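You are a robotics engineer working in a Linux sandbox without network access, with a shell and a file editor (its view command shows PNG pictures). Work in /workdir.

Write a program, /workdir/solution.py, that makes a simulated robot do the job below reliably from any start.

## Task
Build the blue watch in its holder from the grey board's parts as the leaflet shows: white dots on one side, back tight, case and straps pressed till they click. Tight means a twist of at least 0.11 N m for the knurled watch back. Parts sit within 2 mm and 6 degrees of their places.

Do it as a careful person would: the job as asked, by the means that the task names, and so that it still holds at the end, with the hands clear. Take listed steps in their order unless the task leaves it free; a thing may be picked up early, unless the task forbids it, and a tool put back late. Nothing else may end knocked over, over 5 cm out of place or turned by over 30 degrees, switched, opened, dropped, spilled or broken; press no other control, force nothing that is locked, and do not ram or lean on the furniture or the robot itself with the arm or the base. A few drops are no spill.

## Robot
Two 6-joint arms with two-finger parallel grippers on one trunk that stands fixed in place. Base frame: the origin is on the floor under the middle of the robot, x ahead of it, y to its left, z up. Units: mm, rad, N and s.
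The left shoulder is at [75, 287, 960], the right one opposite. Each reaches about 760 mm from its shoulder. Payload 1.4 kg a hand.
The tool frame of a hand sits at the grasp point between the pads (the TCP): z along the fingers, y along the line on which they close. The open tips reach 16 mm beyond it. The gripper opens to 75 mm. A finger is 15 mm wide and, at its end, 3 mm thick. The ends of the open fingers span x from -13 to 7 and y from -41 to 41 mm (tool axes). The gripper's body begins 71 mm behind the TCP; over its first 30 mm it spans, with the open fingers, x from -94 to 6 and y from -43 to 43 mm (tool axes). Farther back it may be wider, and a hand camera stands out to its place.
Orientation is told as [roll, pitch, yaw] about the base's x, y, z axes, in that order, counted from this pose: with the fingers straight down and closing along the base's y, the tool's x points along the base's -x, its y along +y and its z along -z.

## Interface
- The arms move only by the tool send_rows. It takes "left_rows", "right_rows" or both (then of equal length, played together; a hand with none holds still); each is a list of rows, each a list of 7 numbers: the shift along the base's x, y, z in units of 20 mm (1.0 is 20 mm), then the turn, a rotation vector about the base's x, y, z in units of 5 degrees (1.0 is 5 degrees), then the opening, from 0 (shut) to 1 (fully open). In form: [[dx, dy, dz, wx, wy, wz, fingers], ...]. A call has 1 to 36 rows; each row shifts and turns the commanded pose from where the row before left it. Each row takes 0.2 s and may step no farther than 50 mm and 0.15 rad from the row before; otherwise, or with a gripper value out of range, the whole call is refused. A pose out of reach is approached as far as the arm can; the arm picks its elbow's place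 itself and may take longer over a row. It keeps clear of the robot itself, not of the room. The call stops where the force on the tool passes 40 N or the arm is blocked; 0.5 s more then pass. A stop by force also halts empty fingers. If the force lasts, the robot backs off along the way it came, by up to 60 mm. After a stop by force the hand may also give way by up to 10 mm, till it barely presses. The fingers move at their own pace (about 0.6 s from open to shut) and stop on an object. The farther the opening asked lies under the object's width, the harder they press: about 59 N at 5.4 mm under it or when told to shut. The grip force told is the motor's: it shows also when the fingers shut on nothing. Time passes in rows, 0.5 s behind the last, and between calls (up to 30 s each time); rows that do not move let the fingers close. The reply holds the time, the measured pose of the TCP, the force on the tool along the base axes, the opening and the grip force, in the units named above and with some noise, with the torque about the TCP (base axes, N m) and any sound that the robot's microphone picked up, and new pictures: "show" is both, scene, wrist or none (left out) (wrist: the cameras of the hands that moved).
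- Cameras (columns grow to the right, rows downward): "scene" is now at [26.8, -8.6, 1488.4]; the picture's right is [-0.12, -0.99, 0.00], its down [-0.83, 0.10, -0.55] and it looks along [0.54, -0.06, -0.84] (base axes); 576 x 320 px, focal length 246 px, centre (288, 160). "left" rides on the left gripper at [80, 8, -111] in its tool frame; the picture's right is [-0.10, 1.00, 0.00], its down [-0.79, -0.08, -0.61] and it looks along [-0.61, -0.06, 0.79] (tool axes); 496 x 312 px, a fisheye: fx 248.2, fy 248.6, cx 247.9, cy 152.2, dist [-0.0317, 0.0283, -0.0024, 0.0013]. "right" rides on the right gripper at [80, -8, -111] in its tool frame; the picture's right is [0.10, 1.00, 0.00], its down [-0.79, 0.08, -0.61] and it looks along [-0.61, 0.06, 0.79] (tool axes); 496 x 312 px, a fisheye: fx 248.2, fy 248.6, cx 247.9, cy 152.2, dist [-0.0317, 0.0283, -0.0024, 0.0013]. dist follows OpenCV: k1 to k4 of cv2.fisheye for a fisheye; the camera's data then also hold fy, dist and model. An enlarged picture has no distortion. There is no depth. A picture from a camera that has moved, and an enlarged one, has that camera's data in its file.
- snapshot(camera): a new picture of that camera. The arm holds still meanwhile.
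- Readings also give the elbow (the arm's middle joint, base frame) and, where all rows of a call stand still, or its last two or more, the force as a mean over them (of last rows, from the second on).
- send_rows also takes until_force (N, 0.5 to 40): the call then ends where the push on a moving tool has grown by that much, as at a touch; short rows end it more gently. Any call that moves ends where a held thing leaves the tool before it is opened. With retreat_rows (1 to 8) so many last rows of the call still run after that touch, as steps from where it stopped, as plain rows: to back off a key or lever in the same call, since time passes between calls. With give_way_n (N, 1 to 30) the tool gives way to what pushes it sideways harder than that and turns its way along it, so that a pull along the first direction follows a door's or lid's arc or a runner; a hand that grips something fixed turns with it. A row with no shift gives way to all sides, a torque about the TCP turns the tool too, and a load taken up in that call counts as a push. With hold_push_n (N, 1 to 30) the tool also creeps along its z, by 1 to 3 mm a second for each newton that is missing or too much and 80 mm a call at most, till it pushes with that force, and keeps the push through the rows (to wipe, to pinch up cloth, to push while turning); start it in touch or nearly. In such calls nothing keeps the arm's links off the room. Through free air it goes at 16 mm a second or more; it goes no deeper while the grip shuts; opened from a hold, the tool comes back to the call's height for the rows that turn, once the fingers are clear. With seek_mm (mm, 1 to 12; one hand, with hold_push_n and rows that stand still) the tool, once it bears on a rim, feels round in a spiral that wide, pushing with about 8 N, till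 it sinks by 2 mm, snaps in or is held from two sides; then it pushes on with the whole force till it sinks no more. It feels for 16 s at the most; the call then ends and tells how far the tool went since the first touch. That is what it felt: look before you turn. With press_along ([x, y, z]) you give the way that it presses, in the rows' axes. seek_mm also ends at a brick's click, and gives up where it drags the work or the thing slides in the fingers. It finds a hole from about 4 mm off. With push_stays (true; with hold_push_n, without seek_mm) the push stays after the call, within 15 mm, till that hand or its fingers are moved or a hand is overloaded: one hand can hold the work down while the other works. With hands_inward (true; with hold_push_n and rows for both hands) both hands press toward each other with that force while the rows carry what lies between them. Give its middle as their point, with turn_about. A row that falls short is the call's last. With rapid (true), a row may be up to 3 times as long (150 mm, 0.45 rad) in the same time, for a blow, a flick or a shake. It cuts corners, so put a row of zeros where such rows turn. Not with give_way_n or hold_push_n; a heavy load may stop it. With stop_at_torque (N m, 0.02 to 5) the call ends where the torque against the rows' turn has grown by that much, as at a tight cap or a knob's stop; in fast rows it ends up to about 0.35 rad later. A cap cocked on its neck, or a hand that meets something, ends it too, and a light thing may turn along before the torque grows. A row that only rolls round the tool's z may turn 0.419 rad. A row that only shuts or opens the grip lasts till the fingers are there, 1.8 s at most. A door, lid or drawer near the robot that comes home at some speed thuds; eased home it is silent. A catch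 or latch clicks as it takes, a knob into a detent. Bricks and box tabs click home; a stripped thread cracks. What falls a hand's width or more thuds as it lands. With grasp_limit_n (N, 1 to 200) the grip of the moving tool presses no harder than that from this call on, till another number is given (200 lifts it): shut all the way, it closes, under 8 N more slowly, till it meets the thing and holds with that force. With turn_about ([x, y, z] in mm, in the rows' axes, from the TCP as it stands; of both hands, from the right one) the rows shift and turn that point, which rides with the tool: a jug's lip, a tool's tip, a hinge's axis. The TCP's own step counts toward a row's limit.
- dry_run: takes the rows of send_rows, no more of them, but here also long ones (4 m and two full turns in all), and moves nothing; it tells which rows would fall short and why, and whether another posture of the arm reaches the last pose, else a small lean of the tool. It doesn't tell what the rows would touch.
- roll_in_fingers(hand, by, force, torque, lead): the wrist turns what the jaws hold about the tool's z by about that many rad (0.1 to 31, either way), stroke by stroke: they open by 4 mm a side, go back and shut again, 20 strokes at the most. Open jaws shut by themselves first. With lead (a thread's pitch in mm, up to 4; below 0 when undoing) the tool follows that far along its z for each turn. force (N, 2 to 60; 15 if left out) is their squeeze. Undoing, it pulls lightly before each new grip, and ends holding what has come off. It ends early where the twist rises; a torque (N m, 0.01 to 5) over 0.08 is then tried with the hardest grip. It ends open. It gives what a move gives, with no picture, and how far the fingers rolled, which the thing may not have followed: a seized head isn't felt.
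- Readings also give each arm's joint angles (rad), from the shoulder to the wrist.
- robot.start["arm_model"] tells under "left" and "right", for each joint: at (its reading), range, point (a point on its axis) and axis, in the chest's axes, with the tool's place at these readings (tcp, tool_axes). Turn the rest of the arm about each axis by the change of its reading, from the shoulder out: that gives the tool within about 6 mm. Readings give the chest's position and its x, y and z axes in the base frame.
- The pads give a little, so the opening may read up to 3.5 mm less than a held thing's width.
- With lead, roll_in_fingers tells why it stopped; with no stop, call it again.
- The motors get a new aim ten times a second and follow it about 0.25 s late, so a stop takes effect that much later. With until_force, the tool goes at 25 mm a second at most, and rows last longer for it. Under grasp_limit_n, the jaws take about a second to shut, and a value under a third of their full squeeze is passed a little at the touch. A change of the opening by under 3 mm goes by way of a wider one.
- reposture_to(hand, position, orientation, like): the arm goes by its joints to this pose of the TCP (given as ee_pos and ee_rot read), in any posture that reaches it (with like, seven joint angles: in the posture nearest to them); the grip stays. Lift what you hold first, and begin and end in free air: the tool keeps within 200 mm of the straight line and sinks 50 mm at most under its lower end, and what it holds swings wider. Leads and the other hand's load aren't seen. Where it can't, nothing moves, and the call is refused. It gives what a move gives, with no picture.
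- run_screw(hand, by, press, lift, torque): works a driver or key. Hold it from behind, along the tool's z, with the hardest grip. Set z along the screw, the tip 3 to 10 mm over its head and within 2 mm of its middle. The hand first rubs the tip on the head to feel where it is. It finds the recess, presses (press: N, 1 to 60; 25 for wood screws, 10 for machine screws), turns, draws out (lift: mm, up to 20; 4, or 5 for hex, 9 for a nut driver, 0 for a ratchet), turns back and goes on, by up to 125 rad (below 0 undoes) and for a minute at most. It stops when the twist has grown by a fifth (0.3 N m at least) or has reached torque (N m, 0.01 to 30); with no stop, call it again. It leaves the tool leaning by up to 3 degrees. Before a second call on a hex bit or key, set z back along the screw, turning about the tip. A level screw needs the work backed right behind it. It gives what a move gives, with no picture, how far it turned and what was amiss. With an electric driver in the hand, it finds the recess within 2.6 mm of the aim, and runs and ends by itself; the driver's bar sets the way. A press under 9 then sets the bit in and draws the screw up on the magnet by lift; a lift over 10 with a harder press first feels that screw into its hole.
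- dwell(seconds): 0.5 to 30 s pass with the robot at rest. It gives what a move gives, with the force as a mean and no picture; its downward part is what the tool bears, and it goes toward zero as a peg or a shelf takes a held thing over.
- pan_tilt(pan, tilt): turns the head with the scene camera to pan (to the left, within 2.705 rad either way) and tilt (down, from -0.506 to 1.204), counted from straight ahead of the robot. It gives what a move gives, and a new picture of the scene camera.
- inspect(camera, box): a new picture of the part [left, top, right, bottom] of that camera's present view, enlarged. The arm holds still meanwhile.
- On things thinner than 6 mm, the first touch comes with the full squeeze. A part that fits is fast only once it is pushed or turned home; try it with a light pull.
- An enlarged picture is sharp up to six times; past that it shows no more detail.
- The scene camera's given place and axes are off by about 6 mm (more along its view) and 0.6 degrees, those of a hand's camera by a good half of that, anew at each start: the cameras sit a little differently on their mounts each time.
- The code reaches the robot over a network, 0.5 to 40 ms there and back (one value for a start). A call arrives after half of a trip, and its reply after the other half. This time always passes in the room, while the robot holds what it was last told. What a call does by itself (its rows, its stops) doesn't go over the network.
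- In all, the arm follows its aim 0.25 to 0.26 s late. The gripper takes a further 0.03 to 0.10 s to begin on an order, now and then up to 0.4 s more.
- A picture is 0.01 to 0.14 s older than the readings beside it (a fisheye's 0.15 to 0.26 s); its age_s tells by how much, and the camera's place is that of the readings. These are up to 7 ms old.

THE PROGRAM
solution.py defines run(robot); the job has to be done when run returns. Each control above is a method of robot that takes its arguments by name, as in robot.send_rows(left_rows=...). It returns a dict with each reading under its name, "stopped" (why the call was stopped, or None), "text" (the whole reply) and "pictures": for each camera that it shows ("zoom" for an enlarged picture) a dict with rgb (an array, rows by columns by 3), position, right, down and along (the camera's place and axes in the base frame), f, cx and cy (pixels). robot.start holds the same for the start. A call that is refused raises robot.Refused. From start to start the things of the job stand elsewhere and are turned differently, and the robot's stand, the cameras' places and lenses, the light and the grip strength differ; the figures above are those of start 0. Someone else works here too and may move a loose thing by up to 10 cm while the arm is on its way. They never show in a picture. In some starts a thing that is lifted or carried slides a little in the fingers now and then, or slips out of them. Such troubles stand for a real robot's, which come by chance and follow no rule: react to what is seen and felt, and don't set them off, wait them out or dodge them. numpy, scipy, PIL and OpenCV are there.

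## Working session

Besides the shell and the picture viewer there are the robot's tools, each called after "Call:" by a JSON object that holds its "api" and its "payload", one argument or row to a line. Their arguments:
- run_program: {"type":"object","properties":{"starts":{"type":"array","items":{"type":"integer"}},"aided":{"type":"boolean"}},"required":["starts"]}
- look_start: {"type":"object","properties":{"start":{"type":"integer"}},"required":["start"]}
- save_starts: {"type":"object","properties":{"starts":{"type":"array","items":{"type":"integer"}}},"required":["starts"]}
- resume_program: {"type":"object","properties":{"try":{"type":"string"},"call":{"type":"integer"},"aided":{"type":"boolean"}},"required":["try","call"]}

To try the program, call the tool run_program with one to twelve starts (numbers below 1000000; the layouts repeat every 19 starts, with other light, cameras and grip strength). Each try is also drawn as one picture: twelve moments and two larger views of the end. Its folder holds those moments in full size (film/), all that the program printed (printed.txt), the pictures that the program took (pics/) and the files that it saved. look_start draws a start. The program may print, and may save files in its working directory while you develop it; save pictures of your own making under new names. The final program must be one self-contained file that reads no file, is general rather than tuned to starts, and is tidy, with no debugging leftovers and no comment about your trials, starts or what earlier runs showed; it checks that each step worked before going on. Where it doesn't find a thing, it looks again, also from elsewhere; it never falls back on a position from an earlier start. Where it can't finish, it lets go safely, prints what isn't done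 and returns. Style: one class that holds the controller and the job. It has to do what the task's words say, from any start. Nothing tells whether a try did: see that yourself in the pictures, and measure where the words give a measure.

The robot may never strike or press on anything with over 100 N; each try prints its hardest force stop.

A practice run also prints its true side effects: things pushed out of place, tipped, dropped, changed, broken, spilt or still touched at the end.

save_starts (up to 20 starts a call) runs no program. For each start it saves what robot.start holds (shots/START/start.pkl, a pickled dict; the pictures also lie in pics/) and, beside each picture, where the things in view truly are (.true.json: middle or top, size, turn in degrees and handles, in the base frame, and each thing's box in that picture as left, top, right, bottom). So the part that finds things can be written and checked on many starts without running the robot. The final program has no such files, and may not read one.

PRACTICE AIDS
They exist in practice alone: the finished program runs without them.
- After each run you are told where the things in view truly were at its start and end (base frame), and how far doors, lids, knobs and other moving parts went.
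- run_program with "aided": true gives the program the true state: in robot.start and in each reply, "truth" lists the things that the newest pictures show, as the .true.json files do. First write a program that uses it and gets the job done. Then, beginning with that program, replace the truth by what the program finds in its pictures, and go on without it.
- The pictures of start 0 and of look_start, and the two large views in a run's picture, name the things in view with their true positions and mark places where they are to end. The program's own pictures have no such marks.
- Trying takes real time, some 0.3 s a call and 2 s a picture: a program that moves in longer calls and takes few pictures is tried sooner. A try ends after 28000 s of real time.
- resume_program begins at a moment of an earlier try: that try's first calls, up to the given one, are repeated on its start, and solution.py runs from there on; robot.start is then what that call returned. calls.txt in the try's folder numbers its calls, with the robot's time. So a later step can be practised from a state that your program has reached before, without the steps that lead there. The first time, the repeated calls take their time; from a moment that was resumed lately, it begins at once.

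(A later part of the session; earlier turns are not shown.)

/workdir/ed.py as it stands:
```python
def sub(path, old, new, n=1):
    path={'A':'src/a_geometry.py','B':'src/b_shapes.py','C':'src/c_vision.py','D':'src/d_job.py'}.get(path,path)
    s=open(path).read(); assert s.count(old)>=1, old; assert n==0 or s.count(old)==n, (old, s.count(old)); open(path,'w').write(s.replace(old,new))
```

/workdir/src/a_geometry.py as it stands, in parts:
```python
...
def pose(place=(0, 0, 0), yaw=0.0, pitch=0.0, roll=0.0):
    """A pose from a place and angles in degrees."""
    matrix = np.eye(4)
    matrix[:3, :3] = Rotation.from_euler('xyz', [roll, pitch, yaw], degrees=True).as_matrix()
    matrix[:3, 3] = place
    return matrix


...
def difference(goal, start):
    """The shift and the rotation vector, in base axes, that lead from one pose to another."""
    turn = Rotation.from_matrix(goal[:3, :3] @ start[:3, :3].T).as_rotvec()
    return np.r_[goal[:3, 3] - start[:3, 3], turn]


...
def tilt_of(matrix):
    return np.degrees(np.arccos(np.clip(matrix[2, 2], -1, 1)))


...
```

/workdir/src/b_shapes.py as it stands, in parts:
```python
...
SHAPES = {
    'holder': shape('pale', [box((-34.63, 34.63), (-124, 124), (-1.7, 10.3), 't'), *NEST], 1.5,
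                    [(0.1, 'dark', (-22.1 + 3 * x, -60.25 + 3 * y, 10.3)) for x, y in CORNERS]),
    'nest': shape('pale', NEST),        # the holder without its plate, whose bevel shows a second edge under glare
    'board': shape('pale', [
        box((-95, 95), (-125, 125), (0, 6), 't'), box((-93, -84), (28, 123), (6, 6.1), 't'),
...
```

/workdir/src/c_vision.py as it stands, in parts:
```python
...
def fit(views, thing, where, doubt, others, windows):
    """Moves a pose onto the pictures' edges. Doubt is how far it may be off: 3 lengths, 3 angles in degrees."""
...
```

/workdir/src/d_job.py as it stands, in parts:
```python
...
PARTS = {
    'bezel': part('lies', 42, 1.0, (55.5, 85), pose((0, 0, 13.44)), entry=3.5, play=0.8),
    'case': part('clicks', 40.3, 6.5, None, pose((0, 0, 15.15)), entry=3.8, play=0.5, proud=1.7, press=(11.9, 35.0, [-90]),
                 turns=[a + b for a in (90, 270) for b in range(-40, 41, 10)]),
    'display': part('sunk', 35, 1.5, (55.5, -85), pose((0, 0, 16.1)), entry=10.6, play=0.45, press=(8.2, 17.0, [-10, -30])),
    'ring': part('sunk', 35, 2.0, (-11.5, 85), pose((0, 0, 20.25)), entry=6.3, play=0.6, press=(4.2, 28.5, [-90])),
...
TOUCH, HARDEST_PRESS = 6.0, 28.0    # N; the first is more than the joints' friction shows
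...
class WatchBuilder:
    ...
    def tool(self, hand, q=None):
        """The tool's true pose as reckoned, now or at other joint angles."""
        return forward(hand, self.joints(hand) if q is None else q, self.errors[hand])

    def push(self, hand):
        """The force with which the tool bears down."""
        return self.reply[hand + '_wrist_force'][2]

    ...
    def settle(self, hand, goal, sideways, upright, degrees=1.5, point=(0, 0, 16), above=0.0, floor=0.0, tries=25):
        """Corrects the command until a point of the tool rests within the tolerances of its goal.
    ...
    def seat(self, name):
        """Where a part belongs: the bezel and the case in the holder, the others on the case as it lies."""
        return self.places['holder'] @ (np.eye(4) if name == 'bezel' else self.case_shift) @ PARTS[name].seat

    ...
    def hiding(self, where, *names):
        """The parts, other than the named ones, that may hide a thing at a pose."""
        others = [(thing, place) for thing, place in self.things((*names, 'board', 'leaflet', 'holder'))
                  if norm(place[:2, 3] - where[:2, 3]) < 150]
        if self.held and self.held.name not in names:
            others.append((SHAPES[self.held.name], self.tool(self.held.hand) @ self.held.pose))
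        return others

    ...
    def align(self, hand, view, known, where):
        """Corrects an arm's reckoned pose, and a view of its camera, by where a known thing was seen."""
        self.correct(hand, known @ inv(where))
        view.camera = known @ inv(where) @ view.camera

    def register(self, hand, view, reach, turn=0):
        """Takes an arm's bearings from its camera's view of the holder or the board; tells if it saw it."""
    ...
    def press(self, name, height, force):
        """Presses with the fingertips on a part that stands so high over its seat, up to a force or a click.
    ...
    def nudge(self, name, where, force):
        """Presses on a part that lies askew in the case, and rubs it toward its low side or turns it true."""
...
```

```bash
cd /workdir && cat src/b_shapes.py && cat hooks.py && cat mk.sh x0.py x11.py
```

```text
# ------------------------------------------------------------------------------------ shapes

def box(x, y, z, edges='tbv', colour=None):
    """A block over three ranges. Its edges that show: t(op), b(ottom), v(ertical)."""
    low, high = np.sort(np.array([x, y, z], float), 1).T
    return SimpleNamespace(radius=None, low=low, high=high, edges=edges, colour=colour)


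def tube(radius, z, bore=0.0, at=(0, 0), edges='tbi', colour=None):
    """An upright cylinder. Its circles that show: t(op), b(ottom), i and j (the bore's top and bottom)."""
    at = np.array(at, float)
    return SimpleNamespace(radius=radius, bore=bore, at=at, low=np.r_[at - radius, z[0]],
                           high=np.r_[at + radius, z[1]], edges=edges, colour=colour)


def distance(solids, points):
    """How far points lie outside a group of solids; below zero inside."""
    nearest = np.full(points.shape[:-1], np.inf)
    for solid in solids:
        gaps = np.maximum(solid.low - points, points - solid.high)
        if solid.radius:
            gaps[..., 0] = norm(points[..., :2] - solid.at, axis=-1) - solid.radius
            gaps[..., 1] = solid.bore - solid.radius - gaps[..., 0] if solid.bore else -np.inf
        nearest = np.minimum(nearest, norm(np.maximum(gaps, 0), axis=-1) + np.minimum(gaps.max(-1), 0))
    return nearest


def shadowed(solids, eye, points, margin):
    """Which points the solids, grown by a margin, hide from the eye."""
    rays = eye - points + 1e-9
    hidden = np.zeros(len(points), bool)
    for solid in solids:
        if solid.high[2] - solid.low[2] < 0.3:
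            continue
        a, b = (solid.low - margin - points) / rays, (solid.high + margin - points) / rays
        enter, leave = np.maximum(np.minimum(a, b).max(1), 0), np.minimum(np.maximum(a, b).min(1), 1)
        hit = leave > enter
        if solid.radius:
            start, way = points[:, :2] - solid.at, rays[:, :2]
            closest = np.clip(-(start * way).sum(1) / (way * way).sum(1), enter, leave)
            r0, r1, r2 = (norm(start + t[:, None] * way, axis=1) for t in (closest, enter, leave))
            hit &= (r0 < solid.radius + margin) & (np.maximum(r1, r2) > solid.bore - margin)
        hidden |= hit
    return hidden


def along_lines(lines, step):
    """Points along pairs of ends, each followed by its direction."""
    rows = [np.zeros((0, 6))]
    for a, b in np.array(lines, float):
        count = max(1, int(norm(b - a) / step))
        share = (np.arange(count)[:, None] + 0.5) / count
        rows.append(np.c_[a + share * (b - a), np.tile((b - a) / norm(b - a), (count, 1))])
    return np.vstack(rows)


def edge_points(solid, step):
    (x0, y0, z0), (x1, y1, z1) = solid.low, solid.high
    if solid.radius:
        circles = dict(t=(solid.radius, z1), b=(solid.radius, z0), i=(solid.bore, z1), j=(solid.bore, z0))
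        rows = [np.zeros((0, 6))]
        for r, z in (circles[edge] for edge in solid.edges if circles[edge][0]):
            a = np.linspace(0, 2 * np.pi, max(16, int(2 * np.pi * r / step)), endpoint=False)
            rows.append(np.c_[solid.at + r * np.c_[np.cos(a), np.sin(a)], a * 0 + z, -np.sin(a), np.cos(a), a * 0])
        return np.vstack(rows)
    corners = [(x0, y0), (x1, y0), (x1, y1), (x0, y1)]
    lines = []
    for a, b in zip(corners, corners[1:] + corners[:1]):
        kinds = dict(t=(a + (z1,), b + (z1,)), b=(a + (z0,), b + (z0,)), v=(a + (z0,), a + (z1,)))
        lines += [kinds[edge] for edge in solid.edges]
    return along_lines(lines, step)


def thinned(rows, count):
    return rows[np.unique(np.linspace(0, len(rows) - 1, count).astype(int))] if len(rows) else rows


def shape(colour, solids, step=1.0, marks=(), contrast=0.5, turns=True):
    """A rigid thing with the points at which it shows edges and colours.

    Each of its paints is a weight, a colour and points. Its own colour counts for it on its top
    faces and, by the given contrast, against it on the ground around it. Marks tell its ends apart.
    Sure is the score at which it cannot be mistaken; a pale thing is mistaken more easily.
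    """
    low, high = np.min([s.low for s in solids], 0), np.max([s.high for s in solids], 0)
    border = 0.1 * (high - low)[:2].min()
    spots = lattice(*(np.linspace(a - 2 * border, b + 2 * border, 67) for a, b in zip(low[:2], high[:2])), [0])
    gap, coloured = np.full(len(spots), np.inf), np.zeros(len(spots), bool)
    for solid in sorted(solids, key=lambda s: s.high[2]):
        outside = distance([solid], np.c_[spots[:, :2], np.full(len(spots), solid.high[2])])
        coloured[outside <= 0], spots[outside <= 0, 2] = solid.colour is None, solid.high[2]
        gap = np.minimum(gap, outside)
    around = (gap > border) & (gap < 2 * border)
    paints = [(1.0, colour, thinned(spots[coloured], 61)), (-contrast, colour, thinned(spots[around], 41))]
    paints += [(weight, name, np.array([place], float)) for weight, name, place in marks]
    return SimpleNamespace(solids=solids, edges=np.vstack([edge_points(s, step) for s in solids]), paints=paints,
                           low=low, high=high, size=(high - low)[:2].max(), turns=turns, sure=1.65 if colour == 'pale' else 1.35)


def strap(length, extras, marks):
    """A strap's frame sits in its slot, and it runs along -y."""
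    return shape('blue', [box((-9.95, 9.95), (-5.85, 6.05), (0, 4.4)), box((-9.34, 9.34), (-length, -6.6), (0, 3), 't'),
                          box((-5.22, 5.22), (-2.2, 2.2), (4.4, 4.41), 't', 'other')] + extras, marks=marks)


def knurled_back(z, colour=None):
    return [tube(18, (z, z + 2.4), edges='', colour=colour), tube(20.68, (z + 2.56, z + 6.09), edges='tb', colour=colour),
            tube(19.52, (z + 6.09, z + 7), edges='t', colour=colour), tube(12.95, (z + 7, z + 7.01), edges='t', colour=colour)]


ENDS = (-1, 1)
CORNERS = [(x, y) for x in ENDS for y in ENDS]
HOLES = np.arange(7) * 7 - 85.95
CASE = [tube(20.17, (4.19, 11.86), 18.57), tube(19.4, (0, 4.19), 18.57, edges=''),
        tube(18.57, (0, 1.32), 13.09, edges='i'), tube(13.09, (0, 1.22), edges='', colour='other'),
        tube(2.01, (9.54, 9.56), at=(0, -22.62), edges='t', colour='other'),
        *(box((-9.92, 9.92), (19.3 * y, 25.39 * y), (5.23, 9.54)) for y in ENDS),
        *(box((-7.95, 7.95), (25.39 * y, 35.38 * y), (4.45, 5.97)) for y in ENDS),
        *(box((-4.6, 4.6), (30.56 * y, 33.58 * y), (5.97, 10.43), 't', 'other') for y in ENDS)]
NEST = [tube(27.03, (10.3, 13.44), edges='t'), tube(4.94, (10.3, 10.4), 3.56, (-22.1, -60.25), 'ti', 'other'),
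        *(tube(2.93, (13.44, 15.7), at=(17.21 * x, 17.21 * y), edges='b') for x, y in CORNERS),
        *(tube(1.75, (15.7, 17.03), at=(17.21 * x, 17.21 * y), edges='t') for x, y in CORNERS),
        *(tube(1.6, (13.44, 24.2), at=(11.9 * x, 22.7 * y), edges='') for x, y in CORNERS),
        *(box((-5.98, 5.98), (23.5 * y, 35.38 * y), (10.3, 19.17), 'tv') for y in ENDS),
        *(box((-5.43, 5.43), (40 * y, 119.4 * y), (10.3, 21.2)) for y in ENDS)]
SHAPES = {
    'holder': shape('pale', [box((-34.63, 34.63), (-124, 124), (-1.7, 10.3), 't'), *NEST], 1.5,
                    [(0.1, 'dark', (-22.1 + 3 * x, -60.25 + 3 * y, 10.3)) for x, y in CORNERS]),
    'nest': shape('pale', NEST),        # the holder without its plate, whose bevel shows a second edge under glare
    'board': shape('pale', [
        box((-95, 95), (-125, 125), (0, 6), 't'), box((-93, -84), (28, 123), (6, 6.1), 't'),
        tube(12.5, (6, 14), at=(55.7, 0), edges='tb', colour='other')], 2.5, [(0.3, 'black', (55.7, 0, 14))]),
    'leaflet': shape('pale', [box((0, 325), (-210, 210), (-1, 0), 't')], 8.0),
    'bezel': shape('orange', [tube(21.02, (0.2, 4.94), 19.67), tube(19.67, (0, 0.7), 15.43, edges='i'),
                              tube(15.43, (0, 0.6), edges='', colour='other')], turns=False),
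    'case': shape('blue', CASE, marks=[(0.15, 'pale', (0, -22.62, 9.6)), (-0.15, 'pale', (0, 22.62, 9.6))]),
    'display': shape('pale', [
        tube(17.52, (2.3, 3.3), edges='t'), tube(16, (0, 2.3), edges=''),
        box((-5.46, 7.92), (-13.09, 7.42), (3.3, 7.89), 't'), box((-6.36, 8.58), (7.42, 13.71), (3.3, 7.89), 't', 'other'),
        tube(3.8, (3.3, 7.69), at=(-10.77, -0.95), edges='t', colour='other'),
        *(tube(0.9, (3.3, 3.32), at=pad, edges='t', colour='other') for pad in ((-13, 5.66), (-7.67, 7.32)))],
        marks=[(0.1, 'amber', (x, 10.5, 7.9)) for x in (-3, 1, 5)], contrast=0.0),
    'ring': shape('yellow', [tube(17.54, (0, 4.25), 15.93, edges='tbij')], turns=False),
    'back': shape('pale', knurled_back(0), contrast=0.0, turns=False),
    'closed case': shape('blue', CASE + knurled_back(9.56, 'other')),
    'buckle strap': strap(61.53, [tube(1.95, (3, 3.02), at=(0, -10.07), edges='t', colour='other'),
                                  box((-11.02, 11.02), (-74.26, -61.53), (0, 3.05), 't', 'other')],
                          [(0.15, 'pale', (0, -10.07, 3)), (-0.3, 'blue', (0, -70, 3))]),
    'holed strap': strap(99.64, [tube(1.21, (3, 3.02), at=(0, y), edges='t', colour='other') for y in HOLES],
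                         [(0.08, 'dark', (0, y, 3)) for y in HOLES] + [(0.2, 'dark', (0, 0, 4.4))]),
}

# One finger's outline as its camera sees it, and three sections through the finger, in tool axes
# with y counted from the pad.
FINGER_OUTLINE = np.array([(7, 15.8, -31.2), (6.8, 7.66, -11.3), (6.7, 2.97, 15.2), (6.5, 1.75, 16.6),
                           (6, 0, 16), (-4.8, 0, 15.85), (-26.8, 0, -11)])
FINGER_SECTIONS = np.array([[(x, y, z) for x in (back, 6.5) for y in (0, thickness)]
                            for back, thickness, z in ((-4.8, 3, 16), (-27, 7.7, -11), (-76, 32, -71))])


def on_fingers(points, width):
    """Points of one finger, mirrored onto both at this opening."""
    points = points + (0, width / 2, 0)
    return np.stack([points * (1, -1, 1), points])



# ============ dev hooks
import pickle, os, time, sys, traceback, builtins
np.set_printoptions(suppress=True, linewidth=200, precision=2)
LOG = open('dev.txt', 'w'); NPIC = [0]; TRUTH = {}; DEEP = False; T0 = time.time()
def log(*a): builtins.print(*a, file=LOG, flush=True)
MISHAPS = [0, 3]; LIMIT = [2500]
class Abort(Exception): pass
def print(*a):
    builtins.print(*a); log('PRINT', *a); MISHAPS[0] += a[0].startswith('Looking')
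    if MISHAPS[0] >= MISHAPS[1]: raise Abort
def fmt(M): return f'{M[:3, 3].round(2)} rpy{Rotation.from_matrix(M[:3, :3]).as_euler("xyz", degrees=True).round(1)}'
def draw(view, thing, where, others, col=(0, 255, 0)):
    if not hasattr(view, 'im'): view.im = np.clip(255 * (view.image / 255.)**.8, 0, 255).astype('u1'); NPIC[0] += 1; view.n = NPIC[0]; view.rec = []
    e = thing.edges[unhidden(view, thing, where, thing.edges[:, :3], others)]
    uv = project(view, apply(inv(view.camera) @ where, e[:, :3]))
    for u in uv[in_picture(view, uv)]: cv2.circle(view.im, tuple(np.round(u * 16).astype(int)), 6, col, -1, cv2.LINE_AA, 4)
    os.makedirs('v', exist_ok=True); cv2.imwrite(f'v/{view.n:03}.jpg', view.im[:, :, ::-1], [1, 92])
NAMES = {id(v): k for k, v in SHAPES.items()}
_search = search
def search(views, thing, guesses, reach, doubt, others=(), tries=3, window=1.5):
    t = time.time(); where, score = _search(views, thing, guesses, reach, doubt, others, tries, window); t = time.time() - t
    for view in views:
        draw(view, thing, where, others, (0, 255, 0) if NAMES.get(id(thing)) not in ('holder', 'board') else (255, 0, 255))
        view.rec.append(dict(name=NAMES.get(id(thing)), where=where, camera=view.camera.copy(), guesses=guesses, reach=reach, doubt=doubt, tries=tries, score=score, others=[(NAMES.get(id(o)), w) for o, w in others]))
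        pickle.dump(dict(image=view.image.astype('u1'), f=view.f, centre=view.centre, clear=view.clear, rec=view.rec), open(f'v/{view.n:03}.pkl', 'wb'))
    log(f'   {[v.n for v in views]} search {NAMES.get(id(thing))} n={len(guesses)} r={reach} score {score:.2f} {fmt(where)} moved {(where - guesses[len(guesses) // 2])[:3, 3].round(2)} {t:.1f}s')
    return where, score
_finger_shift = finger_shift
def finger_shift(*a): r = _finger_shift(*a); log('   fingers', r[0], round(r[1], 2)); return r
class Spy:
    def __init__(s, robot): s.r = robot; s.start = robot.start; s.Refused = robot.Refused; s.n = 0
    def __getattr__(s, k):
        def f(**kw):
            o = getattr(s.r, k)(**kw); s.n += 1
            if (o.get('t') or 0) > LIMIT[0]: raise Abort
            for t in o.get('truth') or []:
                if isinstance(t, dict): TRUTH[t['name']] = (s.n, t.get('centre'), t.get('yaw'), t.get('tilt'))
            snd = {a: b for a, b in o.items() if not a.startswith(('left_', 'right_', 'chest', 'head pan', 'left joints', 'right joints')) and a not in ('stopped', 'text', 't', 'pictures', 'truth')}
            if k in ('inspect', 'snapshot') and 'heard' not in o: return o
            snd = {a[:40]: str(b)[:90] for a, b in snd.items()}
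            if 'stop_at_torque' in kw: log('  twist', o['left_ft_torque'], o['left_width'], o['left_grasp_force'])
            if o.get('stopped') or snd or k not in ('send_rows', 'inspect', 'pan_tilt'): log(f'  call {s.n} {k} t={o.get("t")}', 'stopped:', str(o.get('stopped'))[:120], snd, o.get('left_wrist_force'))
            return o
        return f
TN = {'holder': 'watch holder', 'board': 'watch kit board', 'bezel': 'orange bezel', 'case': 'blue watch case', 'display': 'round display board', 'ring': 'yellow retaining ring', 'back': 'knurled watch back', 'buckle strap': 'buckle strap', 'holed strap': 'holed strap'}
def traced(name):
    f = getattr(WatchBuilder, name)
    def g(self, *a, **k):
        n0 = self.robot.n
        if name not in ('settle', 'see_watch', 'let_go', 'plan'): log(f'{name}', *[x if isinstance(x, str) else round(x, 1) for x in a if isinstance(x, (str, int, float))], f'@call {n0} t={self.reply["t"]} real {time.time() - T0:.0f}')
        if name == 'let_go': hand = a[0]; t0 = self.tool(hand); log('  release', fmt(t0 @ self.held.pose) if self.held else self.reply[hand + '_width'], 'F', self.push(hand))
        r = f(self, *a, **k)
        if name == 'let_go': log('  moved in release', (difference(self.tool(hand), t0) * [1, 1, 1, 57, 57, 57]).round(1))
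        if name == 'see_watch': log('  seen', rel(self, a[0]) if self.held else '', 'case', fmt(self.case_shift))
        if name == 'settle' and a[2] < 1.6 and self.robot.n > n0: at = pose(a[5] if len(a) > 5 else (0, 0, 16)); log(f'  settle {r} in {self.robot.n - n0}: miss {difference(a[1] @ at, self.tool(a[0]) @ at) * [1, 1, 1, 57, 57, 57]} F {self.push(a[0])}')
        if name == 'take': log('  held', fmt(self.held.pose), 'w', self.reply[self.held.hand + '_width'], self.reply[self.held.hand + '_grasp_force'], 'tool', fmt(self.tool(self.held.hand) @ DOWN), 'true', TRUTH.get(TN[a[1]]))
        if name == 'calibrate': log('  errors', self.errors[a[0]] * [1, 1, 1, 57.3, 57.3, 57.3], 'mount', self.mounts[a[0]][:3, 3])
        if name == 'stroke': log('  turned', round(r), {k: TRUTH.get(TN[k], [0])[1:] for k in ('holder', 'case', 'display', 'back')})
        if name in ('screw', 'withdraw', 'mount'): log('  TRUTH', {k: TRUTH.get(TN[k]) for k in ['holder', *self.built]})
        if name == 'survey': log('  scene error', round(self.scene_error, 1), fmt(self.places['holder']), fmt(self.places['board']))
        if name == 'put_down': log('  bearings', self.errors['right'][:3])
        if name == 'plan': log('  plan', a[0], round(r[1], 1))
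        if name == 'examine': log('  RESULT', self.in_seat(a[0], r, False, 0), (difference(r, self.seat(a[0])) * [1, 1, 1, 57, 57, 57]).round(1), 'true', TRUTH.get(TN[a[0]]))
        if name in ('press', 'nudge'):
            if DEEP: self.send('left', [np.zeros(6)] * 2); self.see_watch(a[0], 8)
            log('  clicked', self.clicked, 'F', self.reply['left_wrist_force'], 'tip', fmt(inv(self.seat(a[0])) @ self.tool('left') @ pose((.6, 0, 16)) @ DOWN))
        return r
    setattr(WatchBuilder, name, g)
for n in 'survey spot calibrate take put_down drop_in examine nudge see_watch settle let_go press screw stroke withdraw plan mount'.split(): traced(n)
def rel(b, name):
    d = difference(b.tool('left') @ b.held.pose, b.seat(name)); return d * [1, 1, 1, 57.3, 57.3, 57.3]
def shot(b, tag, cam='left', centre=None, radius=45):
    c = b.places['holder'][:3, 3] + (0, 0, 20) if centre is None else centre
    v = b.scene_view(c, 96) if cam == 'scene' else b.hand_view(cam, c, radius)
    NPIC[0] += 1; os.makedirs('v', exist_ok=True); v.n = NPIC[0]; v.im = np.clip(255 * (v.image / 255.)**.7, 0, 255).astype('u1'); v.rec = [dict(name='holder', where=b.places['holder'], camera=v.camera.copy())]
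    cv2.imwrite(f'v/{v.n:03}.jpg', v.im[:, :, ::-1], [1, 92]); pickle.dump(dict(image=v.image.astype('u1'), f=v.f, centre=v.centre, clear=v.clear, rec=v.rec), open(f'v/{v.n:03}.pkl', 'wb')); log(f'   [{v.n}] shot {tag}')
    return v
def views(b, tag, far=False):
    c = b.places['holder'][:3, 3] + (0, 0, 22); b.openings['left'] = 75.
    for yaw, lean, back, up in ((-90, 0, 0, 40), (-90, -30, 25, 50), (-10, -20, 15, 45), (60, -20, 15, 45), (60, 10, 0, 40)):
        b.travel('left', pose(c - back * pose(yaw=yaw)[:3, 0] + (0, 0, up), yaw, lean) @ DOWN); b.send('left', [np.zeros(6)] * 2)
        v = shot(b, tag, radius=105 if far else 55); b.register('left', 'holder', v, 12, 2.5)
_follow = WatchBuilder.follow; JL = open('joints.txt', 'w')
def follow(self, hand, path, *a, **k):
    q = self.joints(hand); r0 = np.delete(self.reply[hand + '_joint angles'], 2); _follow(self, hand, path, *a, **k); r1 = np.delete(self.reply[hand + '_joint angles'], 2)
    builtins.print(self.robot.n, hand[0], *(f'{x * 1000:.1f}' for x in np.r_[path[-1] - q, (r1 - r0) * ([-1, 1, 1, 1, 1, 1] if hand == 'left' else [1, 1, 1, 1, -1, -1])]), *self.reply[hand + '_wrist_force'], *self.reply[hand + '_ee_pos'], file=JL, flush=True)
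WatchBuilder.follow = follow
def run(robot):
    try: WatchBuilder(Spy(robot)).build()
    except Abort: builtins.print('dev abort'); log('ABORT')
#!/bin/bash
# ./mk.sh x.py : dev build ; ./mk.sh : final build
cd /workdir
if [ -n "$1" ]; then cat src/[a-z]_*.py hooks.py "$1" > solution.py; else cat src/[a-z]_*.py > solution.py; fi
python3 -m py_compile solution.py

_drop = WatchBuilder.drop_in
def drop_in(self, name):
    seat = PARTS[name].seat
    if name == 'display':
        a = np.random.default_rng(int(abs(self.places['board'][1, 3]) * 100)).uniform(0, 6.28)
        PARTS[name].seat = pose((0.85 * np.cos(a), 0.85 * np.sin(a), 0)) @ seat; log('  OFFSET', PARTS[name].seat[:2, 3])
    _drop(self, name); PARTS[name].seat = seat
WatchBuilder.drop_in = drop_in
def run(robot):
    b = WatchBuilder(Spy(robot)); b.todo = b.todo[:3]
    try: b.build()
    except Abort: builtins.print('dev abort'); log('ABORT')
LIMIT[0] = 1300
```

```bash
cd /workdir && cp -r src tmp/src_ctx12 && cat src/c_vision.py && cat ed.py
```

```text
# ------------------------------------------------------------------------------------ vision

def ramp(value, low, high):
    return np.clip((value - low) / (high - low), 0, 1)


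def camera_pose(picture):
    matrix = np.eye(4)
    matrix[:3, :3] = Rotation.from_matrix(np.c_[picture['right'], picture['down'], picture['along']]).as_matrix()
    matrix[:3, 3] = picture['position']
    return matrix


def make_view(picture, camera, gloom):
    """An enlarged picture with the pose of its camera. Gloom is the brightness under which colours fade."""
    image = picture['rgb'].astype(np.float32)
    return SimpleNamespace(image=image, smooth=cv2.GaussianBlur(image, (0, 0), 0.7), camera=camera, f=picture['f'],
                           centre=np.array([picture['cx'], picture['cy']]) - 0.5,
                           clear=np.ones(image.shape[:2], np.uint8), gloom=gloom, maps={})


def project(view, points):
    """The pixels of points that are given in the camera's frame."""
    return view.centre + view.f * points[..., :2] / np.maximum(points[..., 2:], 1)


def pixels_per_mm(view, where):
    return view.f / norm(where[:3, 3] - view.camera[:3, 3])


def at_height(view, where, height):
    """The level pose at a height that a camera sees in the same place as a given one."""
    ray = where[:3, 3] - view.camera[:3, 3]
    return pose(ray * (height - where[2, 3]) / ray[2]) @ levelled(where)


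def colour_map(image, colour, gloom):
    """How well each pixel shows a colour, from 0 to 1."""
    r, g, b = cv2.split(image)
    top, bottom = np.maximum(np.maximum(r, g), b), np.minimum(np.minimum(r, g), b)
    if colour == 'blue':
        return ramp((b - r) / (b + r + gloom), 0.15, 0.35)
    if colour == 'orange':
        lit = ramp((r - g) / (r + g + 15), 0.18, 0.26) * ramp(r - g, 40, 70)
        return np.maximum(lit, ramp((r - g) / (r + g + gloom), 0.3, 0.38))
    if colour == 'yellow':
        depth, hue = (g - b) / (g + b + gloom), g / (r + 1)
        faint = ramp(depth, 0.1, 0.22) * ramp(hue, 0.68, 0.76) * ramp(g, 40, 80)
        return np.maximum(faint, ramp(depth, 0.42, 0.55) * ramp(hue, 0.5, 0.6))
    if colour == 'amber':
        return ramp((r - b) / (r + b + gloom), 0.2, 0.4) * ramp(g / (r + 1), 0.5, 0.6)
    if colour == 'pale':
        return ramp(bottom / (top + 1), 0.45, 0.6) * ramp(top / gloom, 3.3, 5.3)
    if colour == 'black':
        return 1 - ramp(top, 40, 70)
    return ramp(1 - top / (cv2.dilate(top, np.ones((7, 7))) + 1), 0.05, 0.3)


def feature_map(view, kind, blur):
    """A colour map, or for 'edges' each pixel's edge direction as a vector of twice its angle."""
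    blur = max(0.7, round(blur * 2) / 2)
    if (kind, blur) not in view.maps:
        if kind == 'edges':
            image = cv2.GaussianBlur(view.image, (0, 0), blur) * (blur / 8)
            gx, gy = cv2.Sobel(image, -1, 1, 0), cv2.Sobel(image, -1, 0, 1)
            xx, xy, yy = (gx * gx).sum(2), (gx * gy).sum(2), (gy * gy).sum(2)
            found = np.dstack([xx - yy, 2 * xy]) * (view.clear / (xx + yy + 0.6 * view.gloom))[..., None]
        else:
            found = cv2.GaussianBlur(colour_map(view.smooth, kind, view.gloom) * view.clear, (0, 0), blur)
        view.maps[kind, blur] = found
    return view.maps[kind, blur]


def unhidden(view, thing, where, points, others):
    """Which of a thing's points neither it nor the other things hide."""
    seen = ~shadowed(thing.solids, (inv(where) @ view.camera)[:3, 3], points, -0.08)
    for other, place in others:
        seen &= ~shadowed(other.solids, (inv(place) @ view.camera)[:3, 3], apply(inv(place) @ where, points), 0.3)
    return seen


def in_picture(view, pixels):
    height, width = view.clear.shape
    column, row = np.round(pixels).astype(int).T
    inside = (column > 4) & (column < width - 5) & (row > 4) & (row < height - 5)
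    return inside & (view.clear[np.clip(row, 0, height - 1), np.clip(column, 0, width - 1)] > 0)


def edge_pixels(view, to_camera, edges):
    """The pixels of edge points and the edges' normals there."""
    pixels = project(view, apply(to_camera, edges[:, :3]))
    way = project(view, apply(to_camera, edges[:, :3] + 0.1 * edges[:, 3:])) - pixels
    return pixels, way[:, ::-1] * (-1, 1) / (norm(way, axis=1, keepdims=True) + 1e-9)


def scan(view, thing, where, shifts, grain, others=()):
    """Scores a thing at a pose under many shifts: up to 1 for its edges and 1 for its colours.

    Under small shifts only the points in the picture count, otherwise all that face the camera.
    """
    to_camera = inv(view.camera) @ where
    moves = (shifts @ view.camera[:3, :3]).T.astype(np.float32)
    blur = 0.4 * grain * pixels_per_mm(view, where)

    def counted(points):
        seen = unhidden(view, thing, where, points, others)
        return seen & in_picture(view, project(view, apply(to_camera, points))) if shifts.max() < 16 else seen

    def sample(kind, points):
        x, y, z = apply(to_camera, points).T.astype(np.float32)[:, :, None] + moves[:, None]
        z = np.float32(view.f) / np.maximum(z, 1)
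        column, row = view.centre.astype(np.float32)
        return cv2.remap(feature_map(view, kind, blur), x * z + column, y * z + row, cv2.INTER_LINEAR)

    scores = np.zeros(len(shifts))
    edges = thing.edges[counted(thing.edges[:, :3])]
    edges = edges if len(shifts) == 1 else thinned(edges, 200 if len(shifts) < 3000 else 100)
    if len(edges) > 15:
        x, y = edge_pixels(view, to_camera, edges)[1].T.astype(np.float32)
        found = sample('edges', edges[:, :3])
        scores += ((x * x - y * y) @ found[..., 0] + 2 * x * y @ found[..., 1]) / len(edges)
    for weight, colour, points in thing.paints:
        points = points[counted(points)]
        if weight and len(points):
            scores += weight * sample(colour, points).mean(0)
    return scores


def nearest_edges(view, pixels, normals, window):
    """How far along each normal the likeliest edge lies, and a weight for its strength."""
    steps = np.arange(-window - 2.0, window + 3)
    profile = 0
    for aside in (-1.5, 0, 1.5):
        at = (pixels + aside * normals[:, ::-1] * (1, -1))[:, None] + steps[:, None] * normals[:, None]
        profile += cv2.remap(view.smooth, at.astype(np.float32), None, cv2.INTER_LINEAR, borderMode=cv2.BORDER_REPLICATE)
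    slope = norm(profile[:, 2:] - profile[:, :-2], axis=2) / 3
    before, peak, after, steps = slope[:, :-2], slope[:, 1:-1], slope[:, 2:], steps[2:-2]
    weight = ((peak >= before) & (peak > after) & (peak > 4)) * peak / (peak + 15)
    best = np.arange(len(pixels)), (weight * np.exp(-0.5 * (steps / (0.8 * window)) ** 2)).argmax(1)
    fraction = 0.5 * (before - after)[best] / np.minimum((before - 2 * peak + after)[best], -1e-6)
    return steps[best[1]] + np.clip(fraction, -0.5, 0.5), weight[best]


def edge_misses(view, where, edges, window):
    """A row for each edge point in the picture: how its pixel moves with the pose, its miss, strength and scale."""
    to_camera, window = inv(view.camera) @ where, max(2, int(window * pixels_per_mm(view, where)))
    pixels, normals = edge_pixels(view, to_camera, edges)
    seen = in_picture(view, pixels)
    if seen.sum() < 15:
        return np.zeros((0, 9))
    points, pixels, normals = edges[seen, :3], pixels[seen], normals[seen]
    slopes = np.stack([((project(view, apply(to_camera, points + step)) - pixels) * normals).sum(1) * 100
                       for step in np.eye(3) / 100], 1)
    miss, strength = nearest_edges(view, pixels, normals, window)
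    return np.c_[slopes, np.cross(points, slopes), miss, strength, np.full(len(miss), max(0.35 * window, 0.7))]


def fit(views, thing, where, doubt, others, windows):
    """Moves a pose onto the pictures' edges. Doubt is how far it may be off: 3 lengths, 3 angles in degrees."""
    prior = np.diag(1 / (np.array(doubt) * ([1] * 3 + [np.pi / 180] * 3)) ** 2)
    total = np.zeros(6)
    for window in windows:
        visible = [thing.edges[unhidden(view, thing, where, thing.edges[:, :3], others)] for view in views]
        for _ in range(2):
            rows = np.vstack([edge_misses(view, where, edges, window) for view, edges in zip(views, visible)])
            slopes, (miss, strength, scale), change = rows[:, :6], rows[:, 6:].T, np.zeros(6)
            for _ in range(6):
                weights = 0.5 * strength / (1 + ((miss - slopes @ change) / scale) ** 2) ** 2
                change = np.linalg.solve(slopes.T * weights @ slopes + prior, slopes.T * weights @ miss - prior @ total)
            where, total = where @ from_twist(change), total + change
    return where


def agreement(views, thing, where, others=()):
    return np.mean([scan(view, thing, where, np.zeros((1, 3)), 0.5, others)[0] for view in views])


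def better(*findings):
    return max(findings, key=lambda finding: finding[1])


def search(views, thing, guesses, reach, doubt, others=(), tries=3, window=1.5):
    """The best pose within reach of the guesses, which differ in turn or height, and its score.

    Window is how far from its place in a guess an edge is looked for.
    """
    reach = np.broadcast_to(reach, 2)
    grain = max(np.sqrt(reach.prod()) / 80, min(reach.min() / 20, thing.size / 25), 0.5 / pixels_per_mm(views[0], guesses[0]), 0.4)
    shifts = lattice(spread(reach[0], grain), spread(reach[1], grain), [0])
    if reach.min() > 40:
        nearby = SimpleNamespace(solids=[], edges=thing.edges[:0],
                                 paints=[(1, thing.paints[0][1], lattice(spread(18, 6), spread(18, 6), [4]))])
        shifts = shifts[scan(views[0], nearby, guesses[0], shifts, grain) > 0.03]
        if len(shifts) < 2:
            return guesses[0], 0.0
    scores = np.array([sum(scan(view, thing, guess, shifts, grain, others) for view in views) for guess in guesses])
    best = guesses[0], 0.0
    for _ in range(tries):
        index, shift = np.unravel_index(scores.argmax(), scores.shape)
        where = pose(shifts[shift]) @ guesses[index]
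        alike = [norm(guess[:3, :3] - where[:3, :3]) < 0.8 and abs(guess[2, 3] - where[2, 3]) < 1.9 for guess in guesses]
        scores[np.ix_(alike, norm(shifts - shifts[shift], axis=1) < thing.size / 8)] = -np.inf
        where = fit(views, thing, where, doubt, others, [w for w in (2.5 * grain, 1.5 * grain, grain) if w > 1.5])
        where = fit(views, thing, where, doubt, others, [w for w in (1.5, 1.0, 0.6, 0.4, 0.3) if w <= window])
        best = better(best, (where, agreement(views, thing, where, others)))
    return best


def joined(view, things):
    """The edges that some things show in a picture, as one thing in the frame of the first."""
    rows = []
    for thing, where in things:
        others = [other for other in things if other[0] is not thing]
        edges, frame = thing.edges[unhidden(view, thing, where, thing.edges[:, :3], others)], inv(things[0][1]) @ where
        rows.append(np.c_[apply(frame, edges[:, :3]), edges[:, 3:] @ frame[:3, :3].T])
    return SimpleNamespace(solids=[], edges=np.vstack(rows), paints=[], size=things[0][0].size)


def finger_shift(view, tool, width):
    """By how much, in tool axes, the camera sits off its assumed place, and the share of outline found."""
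    edges = np.vstack([along_lines(list(zip(line, line[1:])), 1.0) for line in on_fingers(FINGER_OUTLINE, width)])
    fingers = SimpleNamespace(solids=[], edges=edges, paints=[])
    shifts = lattice(*[spread(10.5, 0.75)] * 3) @ tool[:3, :3].T
    where = pose(shifts[scan(view, fingers, tool, shifts, 1.0).argmax()]) @ tool
    where = fit([view], fingers, where, (3, 3, 3, 0.01, 0.01, 0.01), (), (1.0, 0.6, 0.4, 0.4))
    return (inv(where) @ tool)[:3, 3], agreement([view], fingers, where)


def mask(view, where, points):
    """Leaves out of a picture what some points of a thing enclose."""
    pixels = project(view, apply(inv(view.camera) @ where, points.reshape(-1, 3)))
    cv2.fillConvexPoly(view.clear, cv2.convexHull(np.clip(np.round(pixels), -9999, 9999).astype(np.int32)), 0)


def mask_fingers(view, tool, width):
    for sections in on_fingers(FINGER_SECTIONS, width):
        mask(view, tool, sections[:2])
        mask(view, tool, sections[1:])
    view.clear = cv2.erode(view.clear, np.ones((7, 7), np.uint8))

def sub(path, old, new, n=1):
    path={'A':'src/a_geometry.py','B':'src/b_shapes.py','C':'src/c_vision.py','D':'src/d_job.py'}.get(path,path)
    s=open(path).read(); assert s.count(old)>=1, old; assert n==0 or s.count(old)==n, (old, s.count(old)); open(path,'w').write(s.replace(old,new))
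```

```bash
cd /workdir && cat t52.py; cat res.sh; cat t45.py
```

```text
"""replays examine with the nest refit"""
from vz import *
import re, multiprocessing as mp
src = open('src/d_job.py').read(); exec(src[:src.index('TWIST =')])
NW = (1.5, 1., 1., .6, .6, .4, .3)
def blocks(pat):
    for d in sorted(glob.glob(pat)):
        L = open(d + '/dev.txt').read()
        for m in re.finditer(r'^examine (\w+) @.*?\[(\d+), (\d+)\] search.*?RESULT (\w+) (\[.*?\]) true (.*?)$', L, re.S | re.M):
            if m[0].count('examine') == 1: yield d[5:], m[1], int(m[2]), int(m[3]), m[5], m[6]
def run(a):
    r, name, n0, n1, old, true = a; views = []; shift = np.eye(4)
    for n in (n0, n1):
        v, rec = load(r, n); H = [x for x in rec if x['name'] == 'holder'][0]; v.camera = H['camera']
        known = H['guesses'][len(H['guesses']) // 2]; oth = [(SHAPES[m], w) for m, w in H['others']]
        v.camera = known @ inv(H['where']) @ v.camera
        w = fit([v], SHAPES['nest'], known, (5, 5, 5, 1, 1, 1), oth, NW); v.camera = known @ inv(w) @ v.camera
        C = [x for x in rec if x['name'] == 'case' and len(x['guesses']) == 1 and x['reach'] == 2]
        if C:
            cw = search([v], SHAPES['case'], C[0]['guesses'], 2, C[0]['doubt'], [(SHAPES[m], w) for m, w in C[0]['others']], 1)[0]; shift = flattened(inv(known) @ cw)
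        views.append(v)
    P = [x for x in rec if x['name'] == name and (x['reach'] in (1.5, 8))]
    res = [search(views, SHAPES[name], p['guesses'], p['reach'], p['doubt'], [(SHAPES[m], w) for m, w in p['others']], p['tries']) for p in P]
    where, score = better((res[0][0], res[0][1] + .03), *res[1:])
    seat = known @ shift @ PARTS[name].seat if name not in ('case', 'bezel') else P[0]['guesses'][0]
    return difference(where, seat) * [1, 1, 1, 57, 57, 57], score
if __name__ == '__main__':
    B = [b for b in blocks(sys.argv[1]) if re.search(sys.argv[2], b[1])]
    with mp.Pool() as p: R = p.map(run, B)
    for b, (d, s) in zip(B, R): print(b[0][2:].replace('_start', '.').ljust(5), b[1], re.sub(r' +', ' ', b[4]).ljust(34), '->', re.sub(r' +', ' ', str(d.round(1))).ljust(34), f'{s:.2f}', re.sub(r'^\(\d+, \[\S+ \S+', '', b[5]))
#!/bin/bash
# res.sh NNN : examine results by part
for p in "${@:2}"; do echo "== $p"; for d in runs/$1_start*; do awk -v p="^examine $p" -v d=${d#runs/$1_start} '/^(examine|drop_in|nudge|press|screw)/{ if ($1!="examine" && index($0,q)) s=s" "substr($1,1,2); f=($0~p)} BEGIN{q=substr(p,10)} f&&/RESULT/{ sub(/ +RESULT /,""); sub(/true.*\], /,"t:"); sub(/true None/,""); gsub(/ +/," "); gsub(/\[ /,"["); s=s" "substr($0,1,1) substr($0,index($0,"["))} END{if(s) print d":"s}' $d/dev.txt; done; done | cut -c1-400
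import glob, re, sys, numpy as np
name = sys.argv[1]
for d in sorted(sum((glob.glob(f'runs/{p}_start*') for p in sys.argv[2:]), [])):
    on = False; off = np.zeros(2); s = ''; lean = 0
    try: L = open(d + '/dev.txt').read().split('\n')
    except: continue
    F = 0
    for l in L:
        if l.startswith('  held'): lean = float(re.findall(r'-?\d+\.\d*', l)[3]); lean = (lean % 360) - 180
        if l.startswith('  OFFSET'): off = np.array([float(x) for x in re.findall(r'-?\d+\.\d*', l)])
        if l.startswith('drop_in'):
            on = l.startswith('drop_in ' + name); k = 0
            if on: s += f' | lean {lean:.0f}:'
        elif re.match(r'\w', l): on = False
        if on and l.startswith('  settle'): F = float(l.split()[-1])
        if on and l.startswith('  seen ['):
            v = np.array([float(x) for x in re.findall(r'-?\d+\.\d*', l)])
            if k: s += f' {v[2]:.1f}/{np.hypot(*(v[:2] + (off if name == "display" else 0))):.1f}/{F:.0f}'
            k += 1
    if s: print(d[5:].replace('_start', '.'), s[:230])
```

```bash
cd /workdir && python3 - <<'E'
from ed import sub
sub('D', """        if not (crowded and self.register_past_strap(name, view, reach) or self.register('left', view, reach)):
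            raise RuntimeError('the holder is not where it was')
""", """        if not (crowded and self.register_past_strap(name, view, reach) or self.register_closely(view, reach)):
            raise RuntimeError('the holder is not where it was')
""")
sub('D', """    def register_past_strap(self, name, view, reach):
""", """    def register_closely(self, view, reach):
        \"\"\"As register, for the left arm at the watch: the nest around the watch has the last word.\"\"\"
        if not self.register('left', view, reach):
            return False
        known, windows = self.places['holder'], (1.5, 1.0, 1.0, 0.6, 0.6, 0.4, 0.3)
        self.align('left', view, known, fit([view], SHAPES['nest'], known, (5, 5, 5, 1, 1, 1), self.hiding(known), windows))
        return True

    def register_past_strap(self, name, view, reach):
""")
sub('D', """            if not self.settle('left', goal, *limits, self.held.pose[:3, 3], floor=catching, tries=12):
                gap = min(gap + 0.4, 3.5)
""", """            settled = self.settle('left', goal, *limits, self.held.pose[:3, 3], floor=catching, tries=12)
            if self.push('left') > TOUCH / 2:
                gap = min(gap + 0.8, 4.5)
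            elif not settled and gap < 3.5:
                gap += 0.4
""")
sub('D', """        \"\"\"Lets the held part go over its seat, even after a mishap there: it may have caught on the watch.\"\"\"
""", """        \"\"\"Lets the held part go over its seat. After a mishap there it may have slipped in, or caught on the watch.\"\"\"
""")
sub('D', """            if not self.clicked and (norm(miss[:2]) > 4 or miss[2] > PARTS[name].entry + 6):
                raise
""", """            near = norm(miss[:2]) < 4 and miss[2] < PARTS[name].entry + 6
            if not (self.clicked or near and (PARTS[name].proud or not self.held)):
                raise
""")
sub('D', """    def nudge(self, name, where, force):
        \"\"\"Presses on a part that lies askew in the case, and rubs it toward its low side or turns it true.\"\"\"
        miss, downhill = difference(where, self.seat(name)), where[:2, 2]
        self.press(name, miss[2] + 10 * norm(downhill), force)
        start, centre = self.tool('left'), pose(where[:3, 3])
        if tilt_of(where) > 1.7:
            change = pose((*(5 * downhill / norm(downhill)), 0))
""", """    def nudge(self, name, where, count):
        \"\"\"Presses on a part that lies askew in the case, and rubs it toward its low side or turns it true.

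        With each attempt it presses otherwise and twists the other way.
        \"\"\"
        miss, downhill = difference(where, self.seat(name)), where[:2, 2]
        self.press(name, miss[2] + 10 * norm(downhill), 4 + 2 * (count % 3))
        start, centre = self.tool('left'), pose(where[:3, 3])
        if tilt_of(where) > 1.7:
            change = pose((*(5 * downhill / norm(downhill)), 0), -14 * (-1) ** count if count else 0)
""")
sub('D', "self.nudge(name, where, 4 + 2 * (count % 3))", "self.nudge(name, where, count)")
E
./mk.sh x0.py && python3 t40.py; cat x0.py
```

```text
unused {'__init__', 'build'}
undefined x top
undefined y top
undefined back top
undefined thickness top
undefined z top
undefined a top
undefined b top
```

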